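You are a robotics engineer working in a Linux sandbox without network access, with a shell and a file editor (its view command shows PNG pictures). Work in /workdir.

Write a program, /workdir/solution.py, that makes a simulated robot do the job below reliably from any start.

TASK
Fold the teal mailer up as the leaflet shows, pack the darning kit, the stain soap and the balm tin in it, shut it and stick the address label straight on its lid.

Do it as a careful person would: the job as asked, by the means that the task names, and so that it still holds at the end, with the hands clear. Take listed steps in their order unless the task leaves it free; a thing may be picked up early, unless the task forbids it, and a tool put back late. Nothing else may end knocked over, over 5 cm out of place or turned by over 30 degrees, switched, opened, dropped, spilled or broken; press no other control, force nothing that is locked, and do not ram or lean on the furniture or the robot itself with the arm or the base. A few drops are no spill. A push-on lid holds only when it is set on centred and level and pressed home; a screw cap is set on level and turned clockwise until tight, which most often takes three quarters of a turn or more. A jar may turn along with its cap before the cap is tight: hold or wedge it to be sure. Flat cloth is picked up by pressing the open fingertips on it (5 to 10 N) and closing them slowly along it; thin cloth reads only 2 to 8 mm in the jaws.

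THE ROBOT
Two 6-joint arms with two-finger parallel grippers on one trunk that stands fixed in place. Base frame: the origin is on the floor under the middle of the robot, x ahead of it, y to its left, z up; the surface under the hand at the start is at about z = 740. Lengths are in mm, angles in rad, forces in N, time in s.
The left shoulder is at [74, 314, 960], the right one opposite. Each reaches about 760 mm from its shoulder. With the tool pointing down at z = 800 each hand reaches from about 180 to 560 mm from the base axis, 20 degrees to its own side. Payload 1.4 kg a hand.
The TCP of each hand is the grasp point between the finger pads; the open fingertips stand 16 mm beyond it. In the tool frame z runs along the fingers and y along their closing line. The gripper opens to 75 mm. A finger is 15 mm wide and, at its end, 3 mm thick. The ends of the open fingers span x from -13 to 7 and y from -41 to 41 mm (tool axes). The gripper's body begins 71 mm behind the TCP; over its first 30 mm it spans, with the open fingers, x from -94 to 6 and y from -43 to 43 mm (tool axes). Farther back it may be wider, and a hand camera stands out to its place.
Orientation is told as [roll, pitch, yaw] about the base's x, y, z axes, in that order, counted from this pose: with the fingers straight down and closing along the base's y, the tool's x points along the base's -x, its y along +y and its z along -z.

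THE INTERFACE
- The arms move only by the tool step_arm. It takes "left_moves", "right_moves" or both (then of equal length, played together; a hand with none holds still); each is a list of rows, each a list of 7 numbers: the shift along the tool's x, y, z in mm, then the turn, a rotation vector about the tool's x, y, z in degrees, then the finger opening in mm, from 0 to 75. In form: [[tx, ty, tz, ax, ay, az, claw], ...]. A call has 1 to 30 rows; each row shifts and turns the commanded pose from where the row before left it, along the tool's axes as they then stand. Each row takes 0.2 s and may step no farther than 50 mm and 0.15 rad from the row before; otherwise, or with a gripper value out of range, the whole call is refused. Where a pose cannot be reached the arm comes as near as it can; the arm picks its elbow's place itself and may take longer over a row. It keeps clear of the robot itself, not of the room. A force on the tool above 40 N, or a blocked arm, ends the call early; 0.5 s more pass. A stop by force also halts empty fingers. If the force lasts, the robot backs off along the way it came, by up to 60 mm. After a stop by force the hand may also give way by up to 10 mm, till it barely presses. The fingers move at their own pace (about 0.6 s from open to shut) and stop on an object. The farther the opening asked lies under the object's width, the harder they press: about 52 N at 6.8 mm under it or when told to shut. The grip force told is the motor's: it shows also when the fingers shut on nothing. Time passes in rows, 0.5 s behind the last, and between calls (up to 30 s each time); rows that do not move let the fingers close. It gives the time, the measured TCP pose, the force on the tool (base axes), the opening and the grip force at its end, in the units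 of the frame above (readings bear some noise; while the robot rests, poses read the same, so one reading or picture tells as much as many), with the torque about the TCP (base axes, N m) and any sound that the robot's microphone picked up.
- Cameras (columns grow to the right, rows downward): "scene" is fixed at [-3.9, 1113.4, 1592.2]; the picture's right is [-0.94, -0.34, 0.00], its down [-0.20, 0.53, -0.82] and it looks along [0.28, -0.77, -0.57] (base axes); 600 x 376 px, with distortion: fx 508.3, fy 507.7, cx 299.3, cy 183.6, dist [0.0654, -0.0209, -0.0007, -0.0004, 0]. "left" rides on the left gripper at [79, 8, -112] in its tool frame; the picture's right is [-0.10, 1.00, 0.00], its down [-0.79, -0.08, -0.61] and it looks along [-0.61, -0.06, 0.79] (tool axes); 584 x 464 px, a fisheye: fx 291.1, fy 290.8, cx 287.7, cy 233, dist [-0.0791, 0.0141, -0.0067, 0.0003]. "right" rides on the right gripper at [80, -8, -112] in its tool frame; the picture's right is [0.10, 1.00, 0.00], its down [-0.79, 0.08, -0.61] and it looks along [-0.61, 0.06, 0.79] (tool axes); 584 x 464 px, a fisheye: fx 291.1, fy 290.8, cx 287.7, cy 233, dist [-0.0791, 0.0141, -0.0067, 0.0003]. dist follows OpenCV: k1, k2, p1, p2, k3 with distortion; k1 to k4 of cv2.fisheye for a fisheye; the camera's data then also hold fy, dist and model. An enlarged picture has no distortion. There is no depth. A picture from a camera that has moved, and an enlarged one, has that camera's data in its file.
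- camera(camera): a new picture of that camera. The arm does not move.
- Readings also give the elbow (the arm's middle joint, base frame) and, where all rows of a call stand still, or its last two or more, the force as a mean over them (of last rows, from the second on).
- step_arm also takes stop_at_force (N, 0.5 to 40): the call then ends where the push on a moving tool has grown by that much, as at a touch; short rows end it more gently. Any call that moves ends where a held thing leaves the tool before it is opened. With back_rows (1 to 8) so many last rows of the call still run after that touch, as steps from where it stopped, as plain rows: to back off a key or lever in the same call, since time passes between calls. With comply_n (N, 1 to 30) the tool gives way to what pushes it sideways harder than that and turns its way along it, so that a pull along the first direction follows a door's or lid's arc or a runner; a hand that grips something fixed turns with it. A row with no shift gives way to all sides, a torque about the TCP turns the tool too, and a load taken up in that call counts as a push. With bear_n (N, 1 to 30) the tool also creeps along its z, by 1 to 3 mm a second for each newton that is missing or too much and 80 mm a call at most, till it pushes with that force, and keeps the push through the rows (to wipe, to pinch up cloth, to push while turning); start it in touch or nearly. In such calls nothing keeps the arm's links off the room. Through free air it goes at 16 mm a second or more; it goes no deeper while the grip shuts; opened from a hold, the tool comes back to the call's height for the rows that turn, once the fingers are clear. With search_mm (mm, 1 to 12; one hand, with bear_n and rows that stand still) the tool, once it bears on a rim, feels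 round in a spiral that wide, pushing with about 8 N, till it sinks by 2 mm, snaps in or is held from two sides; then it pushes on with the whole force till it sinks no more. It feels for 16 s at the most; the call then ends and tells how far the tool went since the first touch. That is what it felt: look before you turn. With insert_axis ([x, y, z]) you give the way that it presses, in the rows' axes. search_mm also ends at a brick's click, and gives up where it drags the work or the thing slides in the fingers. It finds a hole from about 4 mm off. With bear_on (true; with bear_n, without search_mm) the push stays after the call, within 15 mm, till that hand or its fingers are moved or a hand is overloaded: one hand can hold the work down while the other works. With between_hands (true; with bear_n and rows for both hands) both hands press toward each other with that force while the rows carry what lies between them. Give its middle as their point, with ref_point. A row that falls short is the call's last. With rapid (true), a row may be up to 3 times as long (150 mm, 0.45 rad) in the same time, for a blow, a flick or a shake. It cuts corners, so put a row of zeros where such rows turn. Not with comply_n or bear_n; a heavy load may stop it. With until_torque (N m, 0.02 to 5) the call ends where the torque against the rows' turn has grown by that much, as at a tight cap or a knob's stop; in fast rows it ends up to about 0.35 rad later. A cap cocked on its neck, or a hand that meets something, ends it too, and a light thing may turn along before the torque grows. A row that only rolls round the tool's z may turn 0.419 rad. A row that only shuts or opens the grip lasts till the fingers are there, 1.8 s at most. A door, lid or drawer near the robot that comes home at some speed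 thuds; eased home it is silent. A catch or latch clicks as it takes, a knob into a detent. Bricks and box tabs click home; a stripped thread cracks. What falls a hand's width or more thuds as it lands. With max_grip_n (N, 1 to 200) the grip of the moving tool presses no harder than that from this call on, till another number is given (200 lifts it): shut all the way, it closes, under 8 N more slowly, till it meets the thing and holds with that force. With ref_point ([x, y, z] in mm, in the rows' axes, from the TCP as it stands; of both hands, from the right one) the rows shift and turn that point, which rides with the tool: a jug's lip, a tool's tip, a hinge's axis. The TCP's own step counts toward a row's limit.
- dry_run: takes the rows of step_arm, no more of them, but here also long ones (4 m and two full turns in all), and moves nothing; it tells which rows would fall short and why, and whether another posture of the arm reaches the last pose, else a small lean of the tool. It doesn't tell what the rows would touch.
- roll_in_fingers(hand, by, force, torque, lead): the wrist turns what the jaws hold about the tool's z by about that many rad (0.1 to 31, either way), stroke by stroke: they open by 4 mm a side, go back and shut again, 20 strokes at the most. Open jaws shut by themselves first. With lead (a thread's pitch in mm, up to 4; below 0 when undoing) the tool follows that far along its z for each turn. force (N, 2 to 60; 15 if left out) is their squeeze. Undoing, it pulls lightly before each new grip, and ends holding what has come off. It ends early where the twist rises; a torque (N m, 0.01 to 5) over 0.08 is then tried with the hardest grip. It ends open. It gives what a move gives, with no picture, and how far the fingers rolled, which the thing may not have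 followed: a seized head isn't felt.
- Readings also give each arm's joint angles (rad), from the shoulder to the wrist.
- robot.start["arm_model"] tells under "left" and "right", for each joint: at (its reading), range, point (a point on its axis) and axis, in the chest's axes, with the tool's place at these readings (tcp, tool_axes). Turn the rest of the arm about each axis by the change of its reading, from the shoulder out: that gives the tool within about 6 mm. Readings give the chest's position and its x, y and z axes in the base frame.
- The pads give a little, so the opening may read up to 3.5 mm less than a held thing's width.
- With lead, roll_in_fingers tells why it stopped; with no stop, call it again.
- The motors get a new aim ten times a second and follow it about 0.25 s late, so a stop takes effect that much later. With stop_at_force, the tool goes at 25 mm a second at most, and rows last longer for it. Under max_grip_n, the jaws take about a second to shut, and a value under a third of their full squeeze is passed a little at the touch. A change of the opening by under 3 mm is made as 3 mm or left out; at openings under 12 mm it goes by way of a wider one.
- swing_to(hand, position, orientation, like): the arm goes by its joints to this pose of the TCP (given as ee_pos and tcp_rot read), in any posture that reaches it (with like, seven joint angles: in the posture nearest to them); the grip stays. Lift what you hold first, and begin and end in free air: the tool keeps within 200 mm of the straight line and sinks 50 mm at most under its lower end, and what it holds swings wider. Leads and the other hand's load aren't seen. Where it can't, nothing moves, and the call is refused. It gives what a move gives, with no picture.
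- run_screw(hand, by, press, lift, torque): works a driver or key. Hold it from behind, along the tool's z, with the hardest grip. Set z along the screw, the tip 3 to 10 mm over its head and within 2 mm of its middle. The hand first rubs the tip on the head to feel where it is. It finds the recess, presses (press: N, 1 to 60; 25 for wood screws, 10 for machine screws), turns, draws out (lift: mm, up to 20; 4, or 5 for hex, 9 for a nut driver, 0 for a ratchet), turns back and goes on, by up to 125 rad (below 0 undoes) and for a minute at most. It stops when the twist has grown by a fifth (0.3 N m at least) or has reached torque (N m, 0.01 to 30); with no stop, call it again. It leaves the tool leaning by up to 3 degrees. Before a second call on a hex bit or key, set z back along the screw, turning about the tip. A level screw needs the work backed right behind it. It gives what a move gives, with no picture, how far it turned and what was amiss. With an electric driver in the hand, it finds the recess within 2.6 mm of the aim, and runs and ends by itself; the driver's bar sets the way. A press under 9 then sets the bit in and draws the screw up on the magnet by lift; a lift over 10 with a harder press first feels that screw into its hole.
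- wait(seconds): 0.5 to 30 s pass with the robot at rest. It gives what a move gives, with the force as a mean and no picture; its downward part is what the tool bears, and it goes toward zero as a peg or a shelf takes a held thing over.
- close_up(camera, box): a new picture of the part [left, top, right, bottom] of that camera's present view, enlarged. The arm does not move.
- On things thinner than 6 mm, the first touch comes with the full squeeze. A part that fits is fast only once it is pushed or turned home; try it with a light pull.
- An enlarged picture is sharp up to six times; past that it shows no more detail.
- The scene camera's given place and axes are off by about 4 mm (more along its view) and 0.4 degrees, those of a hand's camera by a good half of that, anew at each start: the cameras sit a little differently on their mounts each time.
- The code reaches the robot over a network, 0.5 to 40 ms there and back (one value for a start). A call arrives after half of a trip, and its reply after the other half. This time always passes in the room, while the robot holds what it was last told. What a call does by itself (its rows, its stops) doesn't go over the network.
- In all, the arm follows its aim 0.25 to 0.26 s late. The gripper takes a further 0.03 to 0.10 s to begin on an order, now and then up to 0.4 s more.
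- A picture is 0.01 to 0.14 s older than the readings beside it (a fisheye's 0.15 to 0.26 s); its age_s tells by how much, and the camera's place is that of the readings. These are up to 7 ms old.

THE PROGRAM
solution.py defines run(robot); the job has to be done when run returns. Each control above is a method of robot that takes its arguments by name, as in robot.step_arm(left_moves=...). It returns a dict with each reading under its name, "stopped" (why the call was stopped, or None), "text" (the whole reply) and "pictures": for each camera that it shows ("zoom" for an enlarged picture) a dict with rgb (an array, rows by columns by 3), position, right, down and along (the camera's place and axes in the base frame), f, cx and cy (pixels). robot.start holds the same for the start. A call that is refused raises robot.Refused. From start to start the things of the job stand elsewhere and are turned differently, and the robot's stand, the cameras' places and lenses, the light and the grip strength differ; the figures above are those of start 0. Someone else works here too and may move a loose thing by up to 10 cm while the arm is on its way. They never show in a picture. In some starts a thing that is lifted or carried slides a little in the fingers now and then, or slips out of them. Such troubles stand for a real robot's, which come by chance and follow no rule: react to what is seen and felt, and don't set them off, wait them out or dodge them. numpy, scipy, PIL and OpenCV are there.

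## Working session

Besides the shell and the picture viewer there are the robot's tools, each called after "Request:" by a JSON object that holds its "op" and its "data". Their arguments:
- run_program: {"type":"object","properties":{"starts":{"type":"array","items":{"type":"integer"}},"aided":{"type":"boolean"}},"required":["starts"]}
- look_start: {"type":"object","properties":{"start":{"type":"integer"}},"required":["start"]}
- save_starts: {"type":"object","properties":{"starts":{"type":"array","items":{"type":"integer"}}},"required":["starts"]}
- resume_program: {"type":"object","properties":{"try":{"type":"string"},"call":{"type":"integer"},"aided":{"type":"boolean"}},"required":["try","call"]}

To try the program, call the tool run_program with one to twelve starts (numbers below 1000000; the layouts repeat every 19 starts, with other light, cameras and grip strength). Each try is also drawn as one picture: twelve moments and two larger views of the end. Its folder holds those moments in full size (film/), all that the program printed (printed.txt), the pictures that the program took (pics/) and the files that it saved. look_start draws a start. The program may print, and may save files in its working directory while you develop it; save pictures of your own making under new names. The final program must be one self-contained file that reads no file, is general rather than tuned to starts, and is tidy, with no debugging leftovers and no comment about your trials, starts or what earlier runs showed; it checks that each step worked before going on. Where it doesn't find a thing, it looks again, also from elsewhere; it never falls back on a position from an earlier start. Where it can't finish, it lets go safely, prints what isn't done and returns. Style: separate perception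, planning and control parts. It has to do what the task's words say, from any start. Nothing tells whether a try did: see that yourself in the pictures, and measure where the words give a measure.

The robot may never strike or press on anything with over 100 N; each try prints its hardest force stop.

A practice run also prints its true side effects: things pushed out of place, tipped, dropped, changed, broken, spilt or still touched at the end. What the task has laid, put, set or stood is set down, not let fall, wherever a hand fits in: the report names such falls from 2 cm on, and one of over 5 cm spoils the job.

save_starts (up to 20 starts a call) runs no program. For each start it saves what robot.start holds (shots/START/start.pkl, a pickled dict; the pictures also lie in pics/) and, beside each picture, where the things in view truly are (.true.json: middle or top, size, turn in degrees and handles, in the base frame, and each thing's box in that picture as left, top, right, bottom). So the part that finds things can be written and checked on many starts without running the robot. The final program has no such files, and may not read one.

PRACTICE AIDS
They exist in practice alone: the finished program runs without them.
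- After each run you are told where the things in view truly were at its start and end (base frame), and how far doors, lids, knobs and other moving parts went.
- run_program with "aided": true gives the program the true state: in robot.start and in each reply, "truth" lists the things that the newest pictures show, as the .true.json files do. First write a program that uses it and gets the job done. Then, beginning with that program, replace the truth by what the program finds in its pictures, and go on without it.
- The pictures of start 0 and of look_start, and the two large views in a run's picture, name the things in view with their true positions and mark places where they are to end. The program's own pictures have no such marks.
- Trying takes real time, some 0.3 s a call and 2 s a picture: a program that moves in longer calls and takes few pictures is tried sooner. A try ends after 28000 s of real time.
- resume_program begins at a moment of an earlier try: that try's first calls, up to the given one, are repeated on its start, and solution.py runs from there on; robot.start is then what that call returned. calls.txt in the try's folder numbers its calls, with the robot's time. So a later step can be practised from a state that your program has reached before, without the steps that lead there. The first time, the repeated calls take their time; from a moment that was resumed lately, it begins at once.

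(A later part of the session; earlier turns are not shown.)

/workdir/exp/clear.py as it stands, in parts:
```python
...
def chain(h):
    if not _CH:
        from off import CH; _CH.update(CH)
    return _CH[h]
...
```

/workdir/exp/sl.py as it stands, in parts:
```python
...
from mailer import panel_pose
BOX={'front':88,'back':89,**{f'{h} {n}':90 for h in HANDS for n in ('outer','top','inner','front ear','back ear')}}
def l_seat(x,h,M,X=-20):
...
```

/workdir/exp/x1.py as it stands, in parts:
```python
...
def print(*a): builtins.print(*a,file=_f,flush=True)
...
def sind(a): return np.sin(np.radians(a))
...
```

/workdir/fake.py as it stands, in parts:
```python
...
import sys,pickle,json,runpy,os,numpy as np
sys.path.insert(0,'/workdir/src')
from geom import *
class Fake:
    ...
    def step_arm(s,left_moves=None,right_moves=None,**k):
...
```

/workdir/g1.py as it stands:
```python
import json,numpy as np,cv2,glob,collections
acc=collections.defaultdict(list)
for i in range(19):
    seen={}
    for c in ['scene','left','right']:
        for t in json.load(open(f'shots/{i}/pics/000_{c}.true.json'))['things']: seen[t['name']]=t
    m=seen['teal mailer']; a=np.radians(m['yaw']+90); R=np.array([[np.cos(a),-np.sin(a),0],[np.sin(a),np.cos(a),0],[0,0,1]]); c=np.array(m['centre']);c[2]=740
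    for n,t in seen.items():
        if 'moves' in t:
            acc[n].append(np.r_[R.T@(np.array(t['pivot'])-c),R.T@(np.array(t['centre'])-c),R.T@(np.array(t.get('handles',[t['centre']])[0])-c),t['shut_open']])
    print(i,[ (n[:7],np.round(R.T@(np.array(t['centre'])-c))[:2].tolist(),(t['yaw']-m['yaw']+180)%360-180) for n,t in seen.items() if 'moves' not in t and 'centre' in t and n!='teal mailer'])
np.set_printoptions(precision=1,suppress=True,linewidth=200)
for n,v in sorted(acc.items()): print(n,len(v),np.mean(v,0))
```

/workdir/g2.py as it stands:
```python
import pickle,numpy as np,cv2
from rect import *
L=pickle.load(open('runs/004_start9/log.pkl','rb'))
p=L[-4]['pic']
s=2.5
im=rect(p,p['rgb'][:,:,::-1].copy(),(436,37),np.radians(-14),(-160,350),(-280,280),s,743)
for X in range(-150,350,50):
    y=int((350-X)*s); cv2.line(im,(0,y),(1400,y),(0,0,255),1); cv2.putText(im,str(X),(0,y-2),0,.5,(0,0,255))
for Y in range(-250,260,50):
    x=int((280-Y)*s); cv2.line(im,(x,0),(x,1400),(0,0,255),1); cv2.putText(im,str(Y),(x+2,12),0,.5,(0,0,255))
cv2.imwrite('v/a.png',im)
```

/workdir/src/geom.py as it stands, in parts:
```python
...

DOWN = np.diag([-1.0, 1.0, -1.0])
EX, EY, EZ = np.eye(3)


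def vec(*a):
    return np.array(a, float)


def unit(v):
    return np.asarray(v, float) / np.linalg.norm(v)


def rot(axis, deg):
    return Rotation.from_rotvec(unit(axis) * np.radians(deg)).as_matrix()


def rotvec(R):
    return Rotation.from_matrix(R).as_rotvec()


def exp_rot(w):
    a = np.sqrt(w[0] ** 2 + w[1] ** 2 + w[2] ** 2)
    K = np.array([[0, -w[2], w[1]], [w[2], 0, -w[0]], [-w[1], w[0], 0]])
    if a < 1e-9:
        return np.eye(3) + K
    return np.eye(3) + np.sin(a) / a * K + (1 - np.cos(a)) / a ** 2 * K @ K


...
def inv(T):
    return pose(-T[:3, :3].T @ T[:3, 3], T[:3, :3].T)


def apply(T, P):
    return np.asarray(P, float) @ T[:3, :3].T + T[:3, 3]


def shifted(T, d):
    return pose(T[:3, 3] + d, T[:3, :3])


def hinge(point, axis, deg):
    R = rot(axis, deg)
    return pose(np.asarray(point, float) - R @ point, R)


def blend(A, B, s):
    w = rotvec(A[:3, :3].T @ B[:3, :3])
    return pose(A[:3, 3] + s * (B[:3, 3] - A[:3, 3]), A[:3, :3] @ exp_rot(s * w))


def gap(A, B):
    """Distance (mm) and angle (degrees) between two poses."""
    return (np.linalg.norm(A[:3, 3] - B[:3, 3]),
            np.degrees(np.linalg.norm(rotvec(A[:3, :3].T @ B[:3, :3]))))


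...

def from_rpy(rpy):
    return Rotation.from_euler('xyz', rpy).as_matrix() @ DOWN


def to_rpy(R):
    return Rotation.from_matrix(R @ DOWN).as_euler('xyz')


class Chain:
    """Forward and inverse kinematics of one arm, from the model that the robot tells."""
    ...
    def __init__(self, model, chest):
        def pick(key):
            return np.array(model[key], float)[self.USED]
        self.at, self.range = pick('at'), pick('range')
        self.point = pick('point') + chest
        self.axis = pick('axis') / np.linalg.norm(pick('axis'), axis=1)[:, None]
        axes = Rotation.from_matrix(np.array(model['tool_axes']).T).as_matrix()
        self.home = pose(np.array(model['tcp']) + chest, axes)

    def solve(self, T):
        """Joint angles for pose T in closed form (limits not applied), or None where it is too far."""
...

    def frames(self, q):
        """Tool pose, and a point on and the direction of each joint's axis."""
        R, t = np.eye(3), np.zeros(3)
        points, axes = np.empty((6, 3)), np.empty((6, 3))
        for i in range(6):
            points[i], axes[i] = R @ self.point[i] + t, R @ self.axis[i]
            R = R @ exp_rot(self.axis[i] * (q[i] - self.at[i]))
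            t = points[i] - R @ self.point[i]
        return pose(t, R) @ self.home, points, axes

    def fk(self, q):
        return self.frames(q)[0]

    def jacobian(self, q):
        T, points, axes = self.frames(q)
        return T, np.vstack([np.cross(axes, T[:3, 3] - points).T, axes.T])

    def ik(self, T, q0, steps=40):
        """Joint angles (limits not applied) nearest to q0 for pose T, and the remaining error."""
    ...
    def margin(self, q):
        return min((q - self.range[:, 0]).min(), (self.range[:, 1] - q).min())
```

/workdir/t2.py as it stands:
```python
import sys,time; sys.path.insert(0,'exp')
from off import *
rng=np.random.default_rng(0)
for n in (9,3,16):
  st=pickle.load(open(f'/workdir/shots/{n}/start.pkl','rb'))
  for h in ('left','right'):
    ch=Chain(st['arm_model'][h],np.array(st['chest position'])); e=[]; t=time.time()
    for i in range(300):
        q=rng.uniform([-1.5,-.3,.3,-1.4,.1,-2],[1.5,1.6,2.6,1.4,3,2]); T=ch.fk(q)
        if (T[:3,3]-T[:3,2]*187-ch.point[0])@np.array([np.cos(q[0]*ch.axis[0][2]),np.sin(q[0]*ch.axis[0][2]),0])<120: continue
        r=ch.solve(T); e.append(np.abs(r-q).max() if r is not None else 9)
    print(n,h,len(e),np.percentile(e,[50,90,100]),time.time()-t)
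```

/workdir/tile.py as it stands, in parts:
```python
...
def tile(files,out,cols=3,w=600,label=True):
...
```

View /workdir/v/a.png

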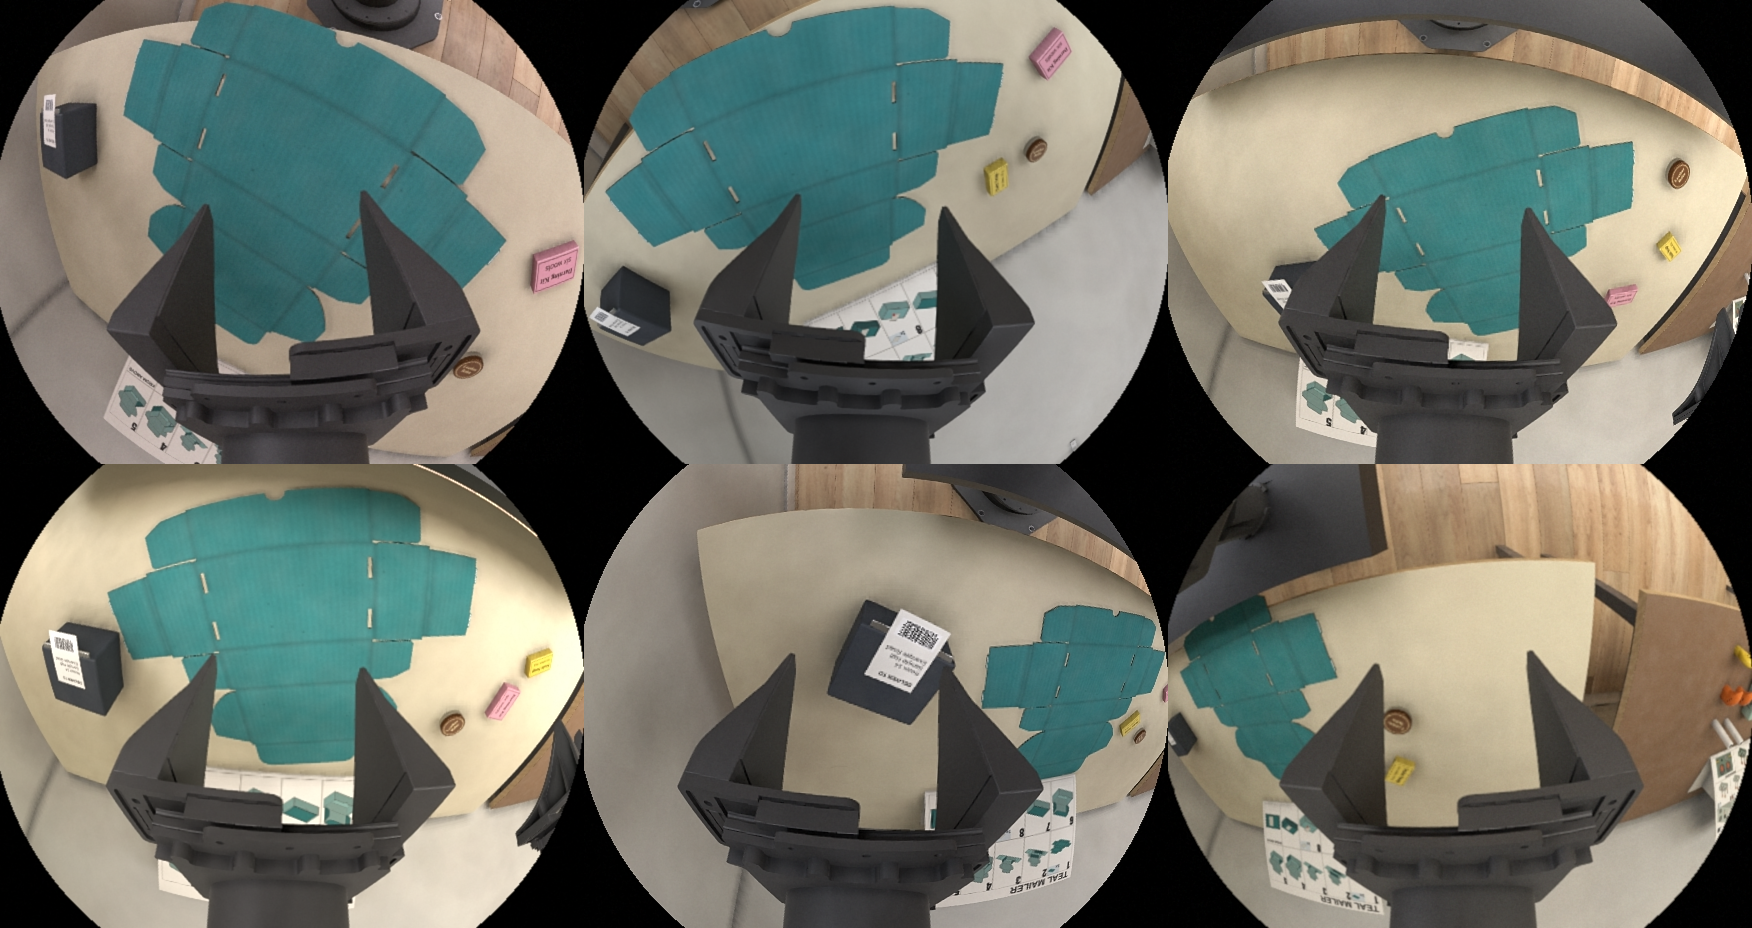

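```bash
cd /workdir && mkdir -p old && cp -r src old/src0 && sed -i "s#/workdir/src#/workdir/old/src0#" exp/*.py fake.py && mv fake.py old/fake0.py && mv g1.py g2.py t2.py t.out rect.py fit1.py old/ 
python3 - <<'E'
s=open('src/geom.py').read()
s=s.replace('''def rot(axis, deg):
    return Rotation.from_rotvec(unit(axis) * np.radians(deg)).as_matrix()
''','''def sind(deg):
    return np.sin(np.radians(deg))


def cosd(deg):
    return np.cos(np.radians(deg))


def cross_matrix(w):
    return np.array([[0, -w[2], w[1]], [w[2], 0, -w[0]], [-w[1], w[0], 0]])


def rot(axis, deg):
    return exp_rot(unit(axis) * np.radians(deg))
''')
s=s.replace('''    K = np.array([[0, -w[2], w[1]], [w[2], 0, -w[0]], [-w[1], w[0], 0]])
    if a''','''    K = cross_matrix(w)
    if a''')
s=s.replace('''    return np.asarray(v, float) / np.linalg.norm(v)
''','''    return np.asarray(v, float) / (np.linalg.norm(v, axis=-1, keepdims=True) + 1e-12)
''')
a=s.index('    def frames(self, q):'); b=s.index('    def fk(self, q):')
s=s[:a]+'''    def frames(self, q):
        """Tool pose, and a point on and the direction of each joint's axis; q may be a stack of postures."""
        turn = (q - self.at)[..., None, None]
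        joints = np.zeros(q.shape + (4, 4))
        joints[..., :3, :3] = np.eye(3) + np.sin(turn) * self.cross + (1 - np.cos(turn)) * (self.cross @ self.cross)
        joints[..., :3, 3] = self.point - np.einsum('...jab,jb->...ja', joints[..., :3, :3], self.point)
        joints[..., 3, 3] = 1
        for j in range(1, 6):
            joints[..., j, :, :] = joints[..., j - 1, :, :] @ joints[..., j, :, :]
        R = joints[..., :3, :3]
        return (joints[..., 5, :, :] @ self.home, np.einsum('...jab,jb->...ja', R, self.point) + joints[..., :3, 3],
                np.einsum('...jab,jb->...ja', R, self.axis))

'''+s[b:]
s=s.replace('''        self.axis = pick('axis') / np.linalg.norm(pick('axis'), axis=1)[:, None]
''','''        self.axis = unit(pick('axis'))
        self.cross = np.array([cross_matrix(a) for a in self.axis])
''')
s=s.replace('''        return min((q - self.range[:, 0]).min(), (self.range[:, 1] - q).min())''','''        return np.minimum(q - self.range[:, 0], self.range[:, 1] - q).min(-1)''')
s=s.replace('''def from_rpy(rpy):''','''def lying(x, y, yaw, z=0.0):
    """Pose of a thing that lies level, z above the table."""
    return pose((x, y, TABLE + z), rot(EZ, yaw))


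def from_rpy(rpy):''')
s=s.replace('''DOWN = np.diag''','''TABLE = 740.0
TIP = 16.0
SIDE = {'left': 1, 'right': -1}
OTHER = {'left': 'right', 'right': 'left'}
DOWN = np.diag''')
s=s.replace('''def to_rpy(R):
    return Rotation.from_matrix(R @ DOWN).as_euler('xyz')


''','')
s=s.replace('''EX, EY, EZ = np.eye(3)
''','''EX, EY, EZ = np.eye(3)


class Trouble(Exception):
    """A step did not work out."""
''')
open('src/geom.py','w').write(s)
E
cat > src/arms.py <<'E'
import re
import numpy as np
from geom import *


class Arm:
    """One arm: its readings, its commanded pose, and the calibration between read and true poses.

    The calibration holds six joint offsets (degrees), the shift and turn of the arm's foot and
    the shift and turn of the camera on its mount (mm, degrees).
    """
    SAG = np.radians([0, 0.08, 0.12, 0.3, 0, 0])
    STIFFNESS = vec(80, 80, 80, 10, 10, 10)

    def __init__(self, name, start):
        self.name = name
        self.chain = Chain(start['arm_model'][name], np.array(start['chest position']))
        self.calibration = np.zeros(18)
        self.update(start)
        self.set_command(self.read)
        self.opening = self.width

    def update(self, reply):
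        n = self.name
        self.read = pose(reply[n + '_ee_pos'], from_rpy(reply[n + '_tcp_rot']))
        self.q = self.chain.ik(self.read, np.array(reply[n + '_joint angles'])[Chain.USED], 4)[0]
        self.width = reply[n + '_gripper_width']
        self.grip = reply[n + '_grasp_force']

    def sag(self, q):
        """How far the joints give beyond their readings under the arm's own weight."""
        T, P, A = self.chain.frames(q)
        weights = [(12, (P[1] + P[2]) / 2), (10, (P[2] + P[3]) / 2), (4.5, (P[3] + P[4]) / 2),
                   (4, P[5]), (7, apply(T, (-40, 0, -100)))]
        torque = np.zeros(6)
        for j in (1, 2, 3):
            for w, c in weights[j - 1:]:
                torque[j] += w * (A[j][1] * (c - P[j])[0] - A[j][0] * (c - P[j])[1]) / 1000
        return self.SAG * torque

    def foot(self, c):
        p = self.chain.point[0]
        R = exp_rot(np.radians(c[9:12]))
        return pose(p - R @ p + c[6:9], R)

    def true_at(self, q, calibration=None, sag=None):
        c = self.calibration if calibration is None else calibration
        return self.foot(c) @ self.chain.fk(q + np.radians(c[:6]) + (self.sag(q) if sag is None else sag))

    def joints_for(self, T, seed):
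        """Motor angles near the seed that put the tool truly at T, and what is left of the error."""
        c = self.calibration
        offset = np.radians(c[:6])
        q, error = self.chain.ik(inv(self.foot(c)) @ T, seed + offset)
        return q - offset - self.sag(q), error

    def posture(self, T):
        """Motor angles for T, without the sag or the limits; None where it is too far."""
        q = self.chain.solve(inv(self.foot(self.calibration)) @ T)
        return None if q is None else q - np.radians(self.calibration[:6])

    @property
    def pose(self):
        return self.true_at(self.q)

    def lead(self, q, push):
        """How far the motors' aim has to lead for the fingertips to exert a force."""
        T, J = self.chain.jacobian(q)
        return J.T @ np.r_[push, np.cross(TIP * T[:3, 2], push)] / 1000 / self.STIFFNESS

    def set_command(self, T):
        self.command, self.command_q = T, self.chain.ik(T, self.q)[0]
        self.push, self.aim = np.zeros(3), self.true_at(self.command_q)

    def calibrate(self, calibration):
        self.calibration = calibration
        self.set_command(self.command)


class Way:
    """A waypoint: the tool's true pose, its opening and the force it exerts; what is left out stays as it was."""

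    def __init__(self, T=None, opening=None, push=None):
        self.T, self.opening, self.push = T, opening, None if push is None else np.array(push, float)

    def after(self, last):
        return Way(last.T if self.T is None else self.T, last.opening if self.opening is None else self.opening,
                   last.push if self.push is None else self.push)


def nearest_on_path(poses, T):
    between = [blend(A, B, s) for A, B in zip(poses, poses[1:]) for s in np.linspace(0, 1, 9)]
    return min(between, key=lambda P: np.hypot(*gap(P, T)))


class Mover:
    """Moves the hands along true poses in the base frame."""

    def __init__(self, robot):
        self.robot = robot
        self.arms = {h: Arm(h, robot.start) for h in SIDE}
        self.time = robot.start['time_s']
        self.clicks = 0

    def __getitem__(self, hand):
        return self.arms[hand]

    def take(self, reply):
        self.time = reply['time_s']
        self.clicks += sum(line.count('click') for line in reply['text'].split('\n') if line.startswith('heard'))
        for arm in self.arms.values():
            arm.update(reply)
        return reply

    def wait(self, seconds):
        self.take(self.robot.wait(seconds=float(np.clip(seconds, 0.5, 30))))

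    def state(self, hand):
        arm = self[hand]
        return Way(arm.aim, arm.opening, arm.push)

    def rows_through(self, paths, speed, turn):
        """Rows of (motor angles, waypoint) through the waypoints, of which each hand has equally many."""
        rows = {h: [] for h in paths}
        at = {h: self.state(h) for h in paths}
        q = {h: self[h].command_q for h in paths}
        for ways in zip(*paths.values()):
            to = {h: (way if isinstance(way, Way) else Way(way)).after(at[h]) for h, way in zip(paths, ways)}
            seconds = max(max(*(gap(at[h].T, to[h].T) / vec(speed, turn)), abs(to[h].opening - at[h].opening) / 70,
                              np.linalg.norm(to[h].push - at[h].push) / 20) for h in paths)
            n = max(1, int(np.ceil(seconds * 5 - 0.01)))
            for h in paths:
                a, b, arm = at[h], to[h], self[h]
                for s in np.arange(1, n + 1) / n:
                    way = Way(blend(a.T, b.T, s), a.opening + s * (b.opening - a.opening), a.push + s * (b.push - a.push))
                    q[h], error = arm.joints_for(way.T, q[h])
                    if error > 1 or arm.chain.margin(q[h]) < -0.03:
                        raise Trouble(f'the {h} hand cannot reach {np.round(way.T[:3, 3])}')
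                    led = q[h] + arm.lead(q[h], way.push)
                    rows[h].append((np.clip(led, *(arm.chain.range + (0.03, -0.03)).T), way))
            at = to
        return rows

    def refined(self, rows):
        """The rows, with those split that step farther than the robot allows."""
        out = {h: [] for h in rows}
        last = {h: self[h].command_q for h in rows}
        for row in zip(*rows.values()):
            row = dict(zip(rows, row))
            n = 1 + int(max(max(gap(self[h].chain.fk(last[h]), self[h].chain.fk(q)) / vec(46, 8.2))
                            for h, (q, _) in row.items()))
            for h, (q, way) in row.items():
                out[h] += [(last[h] + (q - last[h]) * (i + 1) / n, way) for i in range(n)]
                last[h] = q
        return out

    def send(self, rows, options):
        """One call of up to 30 rows; gives the reply and the poses that were asked for."""
        poses = {h: [self[h].command] + [self[h].chain.fk(q) for q, _ in r] for h, r in rows.items()}
        moves = {}
        for h, P in poses.items():
            steps = [inv(A) @ B for A, B in zip(P, P[1:])]
            moves[h + '_moves'] = [[*np.round(D[:3, 3], 4).tolist(), *np.round(np.degrees(rotvec(D[:3, :3])), 4).tolist(),
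                                    round(float(way.opening), 1)] for D, (_, way) in zip(steps, rows[h])]
        return self.take(self.robot.step_arm(**moves, **options)), poses

    def play(self, rows, rest=0, **options):
        """Sends the rows; tells whether all of them ran."""
        rows = {h: r + r[-1:] * rest for h, r in rows.items()}
        resumed = 0
        while len(next(iter(rows.values()))):
            rows = self.refined(rows)
            reply, poses = self.send({h: r[:30] for h, r in rows.items()}, options)
            stopped = reply['stopped'] or ''
            idle = {h: (self[h].command_q, self.state(h)) for h in SIDE if h not in rows}
            if 'now the measured' in stopped:
                for arm in self.arms.values():
                    arm.set_command(arm.read)
                if 'left the tool' in stopped and resumed < 4:
                    resumed += 1
                    done = int(re.search(r'row (\d+)', stopped).group(1))
                    rows = {h: r[min(done, len(r) - 1):] for h, r in rows.items()}
                    rows.update({h: [row] * len(next(iter(rows.values()))) for h, row in idle.items()})
                    continue
                if idle:
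                    self.play({h: [row] for h, row in idle.items()})
                return False
            if stopped or 'out of reach' in reply['text']:
                for h, P in poses.items():
                    self[h].set_command(nearest_on_path(P, self[h].read))
                return False
            for h, r in rows.items():
                arm, (q, way) = self[h], r[:30][-1]
                arm.command, arm.command_q = poses[h][-1], q
                arm.aim, arm.opening, arm.push = way.T, way.opening, way.push
            rows = {h: r[30:] for h, r in rows.items()}
        return True

    def move(self, paths, speed=150, turn=36, rest=0, **options):
        """Straight lines through each hand's waypoints, at speed (mm/s) and turn (degrees/s) at the most."""
        paths = {h: p if isinstance(p, list) else [p] for h, p in paths.items()}
        if not self.play(self.rows_through(paths, speed, turn), rest, **options):
            raise Trouble(f'the {" and ".join(paths)} hand was stopped on its way')

    def go(self, hand, path, **options):
        self.move({hand: path}, **options)

    def swing(self, hand, postures, opening=None, rest=0):
        """Goes by the joints through the postures."""
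        arm, rows = self[hand], []
        opening = arm.opening if opening is None else opening
        for a, b in zip([arm.command_q] + postures, postures):
            P = arm.chain.fk(np.linspace(a, b, 11))
            n = 1 + int((np.array([gap(A, B) for A, B in zip(P, P[1:])]) * 10 / (40, 7.8)).max())
            rows += [(q, Way(arm.true_at(q), opening, np.zeros(3))) for q in np.linspace(a, b, n + 1)[1:]]
        if not self.play({hand: rows}, rest):
            raise Trouble(f'the {hand} arm was stopped on its way')
E
cat > src/mailer.py <<'E'
import numpy as np
from geom import *

CARD = 3.0


def both_halves(half):
    return half + [(x, -y) for x, y in half[::-1]]


def cut_pattern():
    """The blank's panels: name -> (parent, point on the crease, its axis, outline).

    The mailer's frame lies under the middle of its base, x toward the lid and y to the left.
    """
    ear = [(65.5, 100), (66, 155), (70, 159), (113, 159), (127, 133), (129, 100)]
    wing = [(134, 92), (138, 107), (150, 123), (170, 139.5), (186, 149.5), (227, 150), (248, 92)]
    panels = {
        'base': (None, (0, 0), EY, both_halves([(-64, 103), (64, 103)])),
        'front': ('base', (-64, 0), EY, both_halves([(-121, 0.1), (-124, 7), (-131, 10), (-131, 100), (-64, 100)])),
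        'back': ('base', (64, 0), -EY, both_halves([(64, 100), (132.5, 100)])),
        'lid': ('back', (132.5, 0), -EY, both_halves([(132.5, 92), (255, 92)])),
        'tuck': ('lid', (255, 0), -EY, both_halves([(255, 87), (296, 87), (310, 81), (316, 67)])),
    }
    for side, s in SIDE.items():
        for name, parent, y, outline in (
                ('front ear', 'front', 100, [(-x, y) for x, y in ear]),
                ('back ear', 'back', 100, ear),
                ('wing', 'lid', 92, wing),
                ('outer', 'base', 103, [(-64, 103), (-64, 171), (64, 171), (64, 103)]),
                ('top', side + ' outer', 171, [(-62, 171), (-62, 178), (62, 178), (62, 171)]),
                ('inner', side + ' top', 178, [(-60, 178), (-58, 242.6), (58, 242.6), (60, 178)])):
            panels[f'{side} {name}'] = (parent, (0, s * y), s * EX, [(x, s * y) for x, y in outline])
    return {name: (parent, vec(*point, CARD / 2), axis, np.array([(*p, CARD / 2) for p in outline], float))
            for name, (parent, point, axis, outline) in panels.items()}


PANELS = cut_pattern()


def panel_pose(name, folds):
    """Where the folds (degrees, by panel) take a panel of the flat blank."""
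    parent, point, axis, _ = PANELS[name]
    if parent is None:
        return np.eye(4)
    return panel_pose(parent, folds) @ hinge(point, axis, folds.get(name, 0.0))


class Mailer:
    """The mailer's pose and the angles of its folds."""

    def __init__(self, T, folds=None):
        self.T, self.folds = T, {name: 0.0 for name in PANELS} | (folds or {})

    def changed(self, T=None, folds=None):
        return Mailer(self.T if T is None else T, self.folds | (folds or {}))

    def poses(self):
        poses = {None: self.T}
        for name, (parent, point, axis, _) in PANELS.items():
            poses[name] = poses[parent] @ hinge(point, axis, self.folds[name])
        return np.array([poses[name] for name in PANELS])

    def blocks(self):
        """Each panel as a thin block: (pose of its middle, half sizes)."""
        blocks = []
        for T, (_, _, _, outline) in zip(self.poses(), PANELS.values()):
            low, high = outline.min(0), outline.max(0)
            blocks.append((T @ pose((low + high) / 2), (high - low + (0, 0, CARD)) / 2))
        return blocks
E
cat > src/body.py <<'E'
import numpy as np
from geom import *

BEAM = (pose((50, 0, 889)), vec(100, 420, 30))
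TABLE_TOP = (pose((600, 0, TABLE - 100)), vec(700, 1200, 100))
FINGER = np.array([(0, 10, 6), (-7, -2, 8), (1, -2, 6)]
                  + [(x, z, t / 2) for z, back, t in ((-15, -30, 10), (-28, -46, 13), (-42, -66, 17), (-58, -90, 22))
                     for x in np.linspace(7 - t / 2, back + t / 2, (7 - back) // t + 1)])
PALM = np.array([(x, y, -86, 16) for x in (-80, -56, -32, -9) for y in (-28, 0, 28)]
                + [(-44, 0, z, 31) for z in (-100, -120, -143, -166)]
                + [(25, 0, -100, 6), (50, 0, -106, 8), (79, 0, -112, 20)], float)
FINGER_BALLS, HAND_BALLS = 2 * len(FINGER), 2 * len(FINGER) + len(PALM)
UPPER_ARM_BALLS = 6


def hand_balls(opening):
    """Balls (x, y, z, radius) that cover the hand, in the tool's frame."""
    x, z, r = FINGER.T
    y = opening / 2 + r * np.where(z > -10, 0.3, 0.85)
    return np.vstack([np.c_[x, y, z, r], np.c_[x, -y, z, r], PALM])


def arm_balls(arm, q, opening):
    """Balls that cover the hand and arm, for a stack of postures."""
    T, P, A = arm.chain.frames(np.atleast_2d(q) + np.radians(arm.calibration[:6]))
    hand = hand_balls(opening)
    hand_centres = hand[:, :3] @ T[:, :3, :3].transpose(0, 2, 1) + T[:, None, :3, 3]
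    wrist = T[:, :3, :3] @ vec(-44, 0, -166) + T[:, :3, 3]
    links = ([(wrist + A[:, 4] * s, 31) for s in (38, 68)]
             + [(wrist + (P[:, 3] - wrist) * s, 34) for s in (0.5, 1)]
             + [(P[:, 3] + (P[:, 2] - P[:, 3]) * s, 36) for s in np.linspace(0.14, 1, 7)]
             + [(P[:, 2] + (P[:, 1] - P[:, 2]) * s, 40) for s in np.linspace(0, 0.9, UPPER_ARM_BALLS)])
    centres = np.concatenate([hand_centres, np.stack([c for c, _ in links], 1)], 1)
    radii = np.r_[hand[:, 3], [r for _, r in links]]
    return np.concatenate([apply(arm.foot(arm.calibration), centres),
                           np.broadcast_to(radii[:, None], centres.shape[:2] + (1,))], -1)


def clear_of_blocks(balls, blocks):
    """For each posture, the least distance of its balls from any of the blocks."""
    least = np.full(len(balls), np.inf)
    for T, half in blocks:
        p = np.abs((balls[..., :3] - T[:3, 3]) @ T[:3, :3]) - half
        outside = np.maximum(p, 0)
        d = np.sqrt((outside * outside).sum(-1)) + np.minimum(p.max(-1), 0) - balls[..., 3]
        least = np.minimum(least, d.min(-1))
    return least


def clear_of_balls(balls, others):
    """For each posture, the least distance of its balls from those of the other arm."""
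    a, b = balls[..., :3], others[..., :3]
    square = (a * a).sum(-1)[:, :, None] + (b * b).sum(-1)[:, None] - 2 * a @ b.transpose(0, 2, 1)
    return (np.sqrt(np.maximum(square, 0)) - balls[:, :, None, 3] - others[:, None, :, 3]).min((1, 2))


def clear_of_robot(arm, q, balls, others=None):
    """Room (mm) that postures leave to the joint limits, to a stretched elbow, to the beam and to the other arm."""
    room = np.minimum(60 * np.minimum(arm.chain.margin(q), q[:, 2] - 0.4) + 6,
                      clear_of_blocks(balls[:, :-UPPER_ARM_BALLS], [BEAM]) - 10)
    return room if others is None else np.minimum(room, clear_of_balls(balls, others) - 20)


class Router:
    """Finds ways through free air, as straight lines in the joints."""
    ROOM = 22.0

    def __init__(self, arm, opening, other_balls, blocks):
        self.arm, self.opening, self.others, self.blocks = arm, opening, other_balls, blocks + [TABLE_TOP]

    def clearance(self, q):
        q = np.atleast_2d(q)
        balls = arm_balls(self.arm, q, self.opening)
        return np.minimum(clear_of_blocks(balls, self.blocks), clear_of_robot(self.arm, q, balls, self.others) + 10)

    def distance(self, a, b):
        return np.linalg.norm((a - b) * (450, 450, 350, 220, 180, 110))

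    def is_free(self, a, b, ends):
        """Whether the line keeps its distance, which may shrink toward the ends of the way."""
        q = np.linspace(a, b, 2 + int(self.distance(a, b) / 18))
        wanted = np.full(len(q), self.ROOM)
        for end, room in ends:
            wanted = np.minimum(wanted, [room - 3 + 0.08 * self.distance(p, end) for p in q])
        return (self.clearance(q) >= wanted).all()

    def route(self, start, goal):
        """Postures from start to goal, the goal included; two trees grow toward each other."""
        ends = [(q, self.clearance(q)[0]) for q in (start, goal)]
        if self.is_free(start, goal, ends):
            return [goal]
        random = np.random.default_rng(0)
        trees = [[[start]], [[goal]]]
        for k in range(900):
            grown, facing = trees[k % 2], trees[1 - k % 2]
            path = grown[int(random.integers(len(grown))) if k % 4 > 1 else 0]
            T = self.arm.true_at(path[-1])
            step = random.normal(size=3) * 60 + (0, 0, 50) - T[:3, 2] * random.uniform(0, 90)
            q = self.arm.posture(shifted(T, step) @ pose(R=exp_rot(random.normal(size=3) * 0.25)))
            if q is None:
                continue
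            q += (facing[0][0] - q) * random.uniform(0, 0.5) * (k % 3 == 0)
            if self.clearance(q)[0] < self.ROOM or not self.is_free(path[-1], q, ends):
                continue
            grown.append(path + [q])
            for other in sorted(facing, key=lambda p: self.distance(p[-1], q) + 60 * len(p))[:3]:
                if self.is_free(q, other[-1], ends):
                    joined = grown[-1] + other[::-1]
                    return self.shortened(joined[::-1] if k % 2 else joined, ends)
        raise Trouble(f'the {self.arm.name} arm finds no free way')

    def shortened(self, path, ends):
        kept, i = [], 0
        while i < len(path) - 1:
            i = next(j for j in range(len(path) - 1, i, -1) if j == i + 1 or self.is_free(path[i], path[j], ends))
            kept.append(path[i])
        return kept
E
python3 - <<'E'
import sys,pickle,time; sys.path.insert(0,'/workdir/src')
from arms import *; from body import *; from mailer import *
st=pickle.load(open('/workdir/shots/9/start.pkl','rb'))
for h in SIDE:
    a=Arm(h,st); T,P,A=a.chain.frames(a.q); W=apply(T,(-44,0,-166)); print(A[4], np.sign(A[4]@np.cross(A[3],P[3]-W)), gap(T,a.read))
q=np.tile(a.q,(40,1)); M=Mailer(lying(400,0,0),{'back':90})
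for f in (lambda:arm_balls(a,q,30),lambda:clear_of_blocks(arm_balls(a,q,30),M.blocks()),lambda:clear_of_balls(arm_balls(a,q,30),arm_balls(a,a.q,0)),lambda:a.posture(T),lambda:a.joints_for(T,a.q+.05),lambda:a.true_at(a.q)):
    t=time.time(); [f() for _ in range(20)]; print((time.time()-t)*50,'ms')
print(arm_balls(a,q,30).shape)
E
```

```text
[ 0.98730238 -0.15798781 -0.01654905] 1.0 (np.float64(0.00041591217195208966), np.float64(0.00012781263445104407))
[-9.26428429e-01  3.76470130e-01 -7.78808675e-04] -1.0 (np.float64(0.0001565283283911433), np.float64(7.189620657482835e-05))
0.3692150115966797 ms
4.491841793060303 ms
2.4630069732666016 ms
0.19756555557250977 ms
0.4092693328857422 ms
0.09077787399291992 ms
(40, 80, 4)
```

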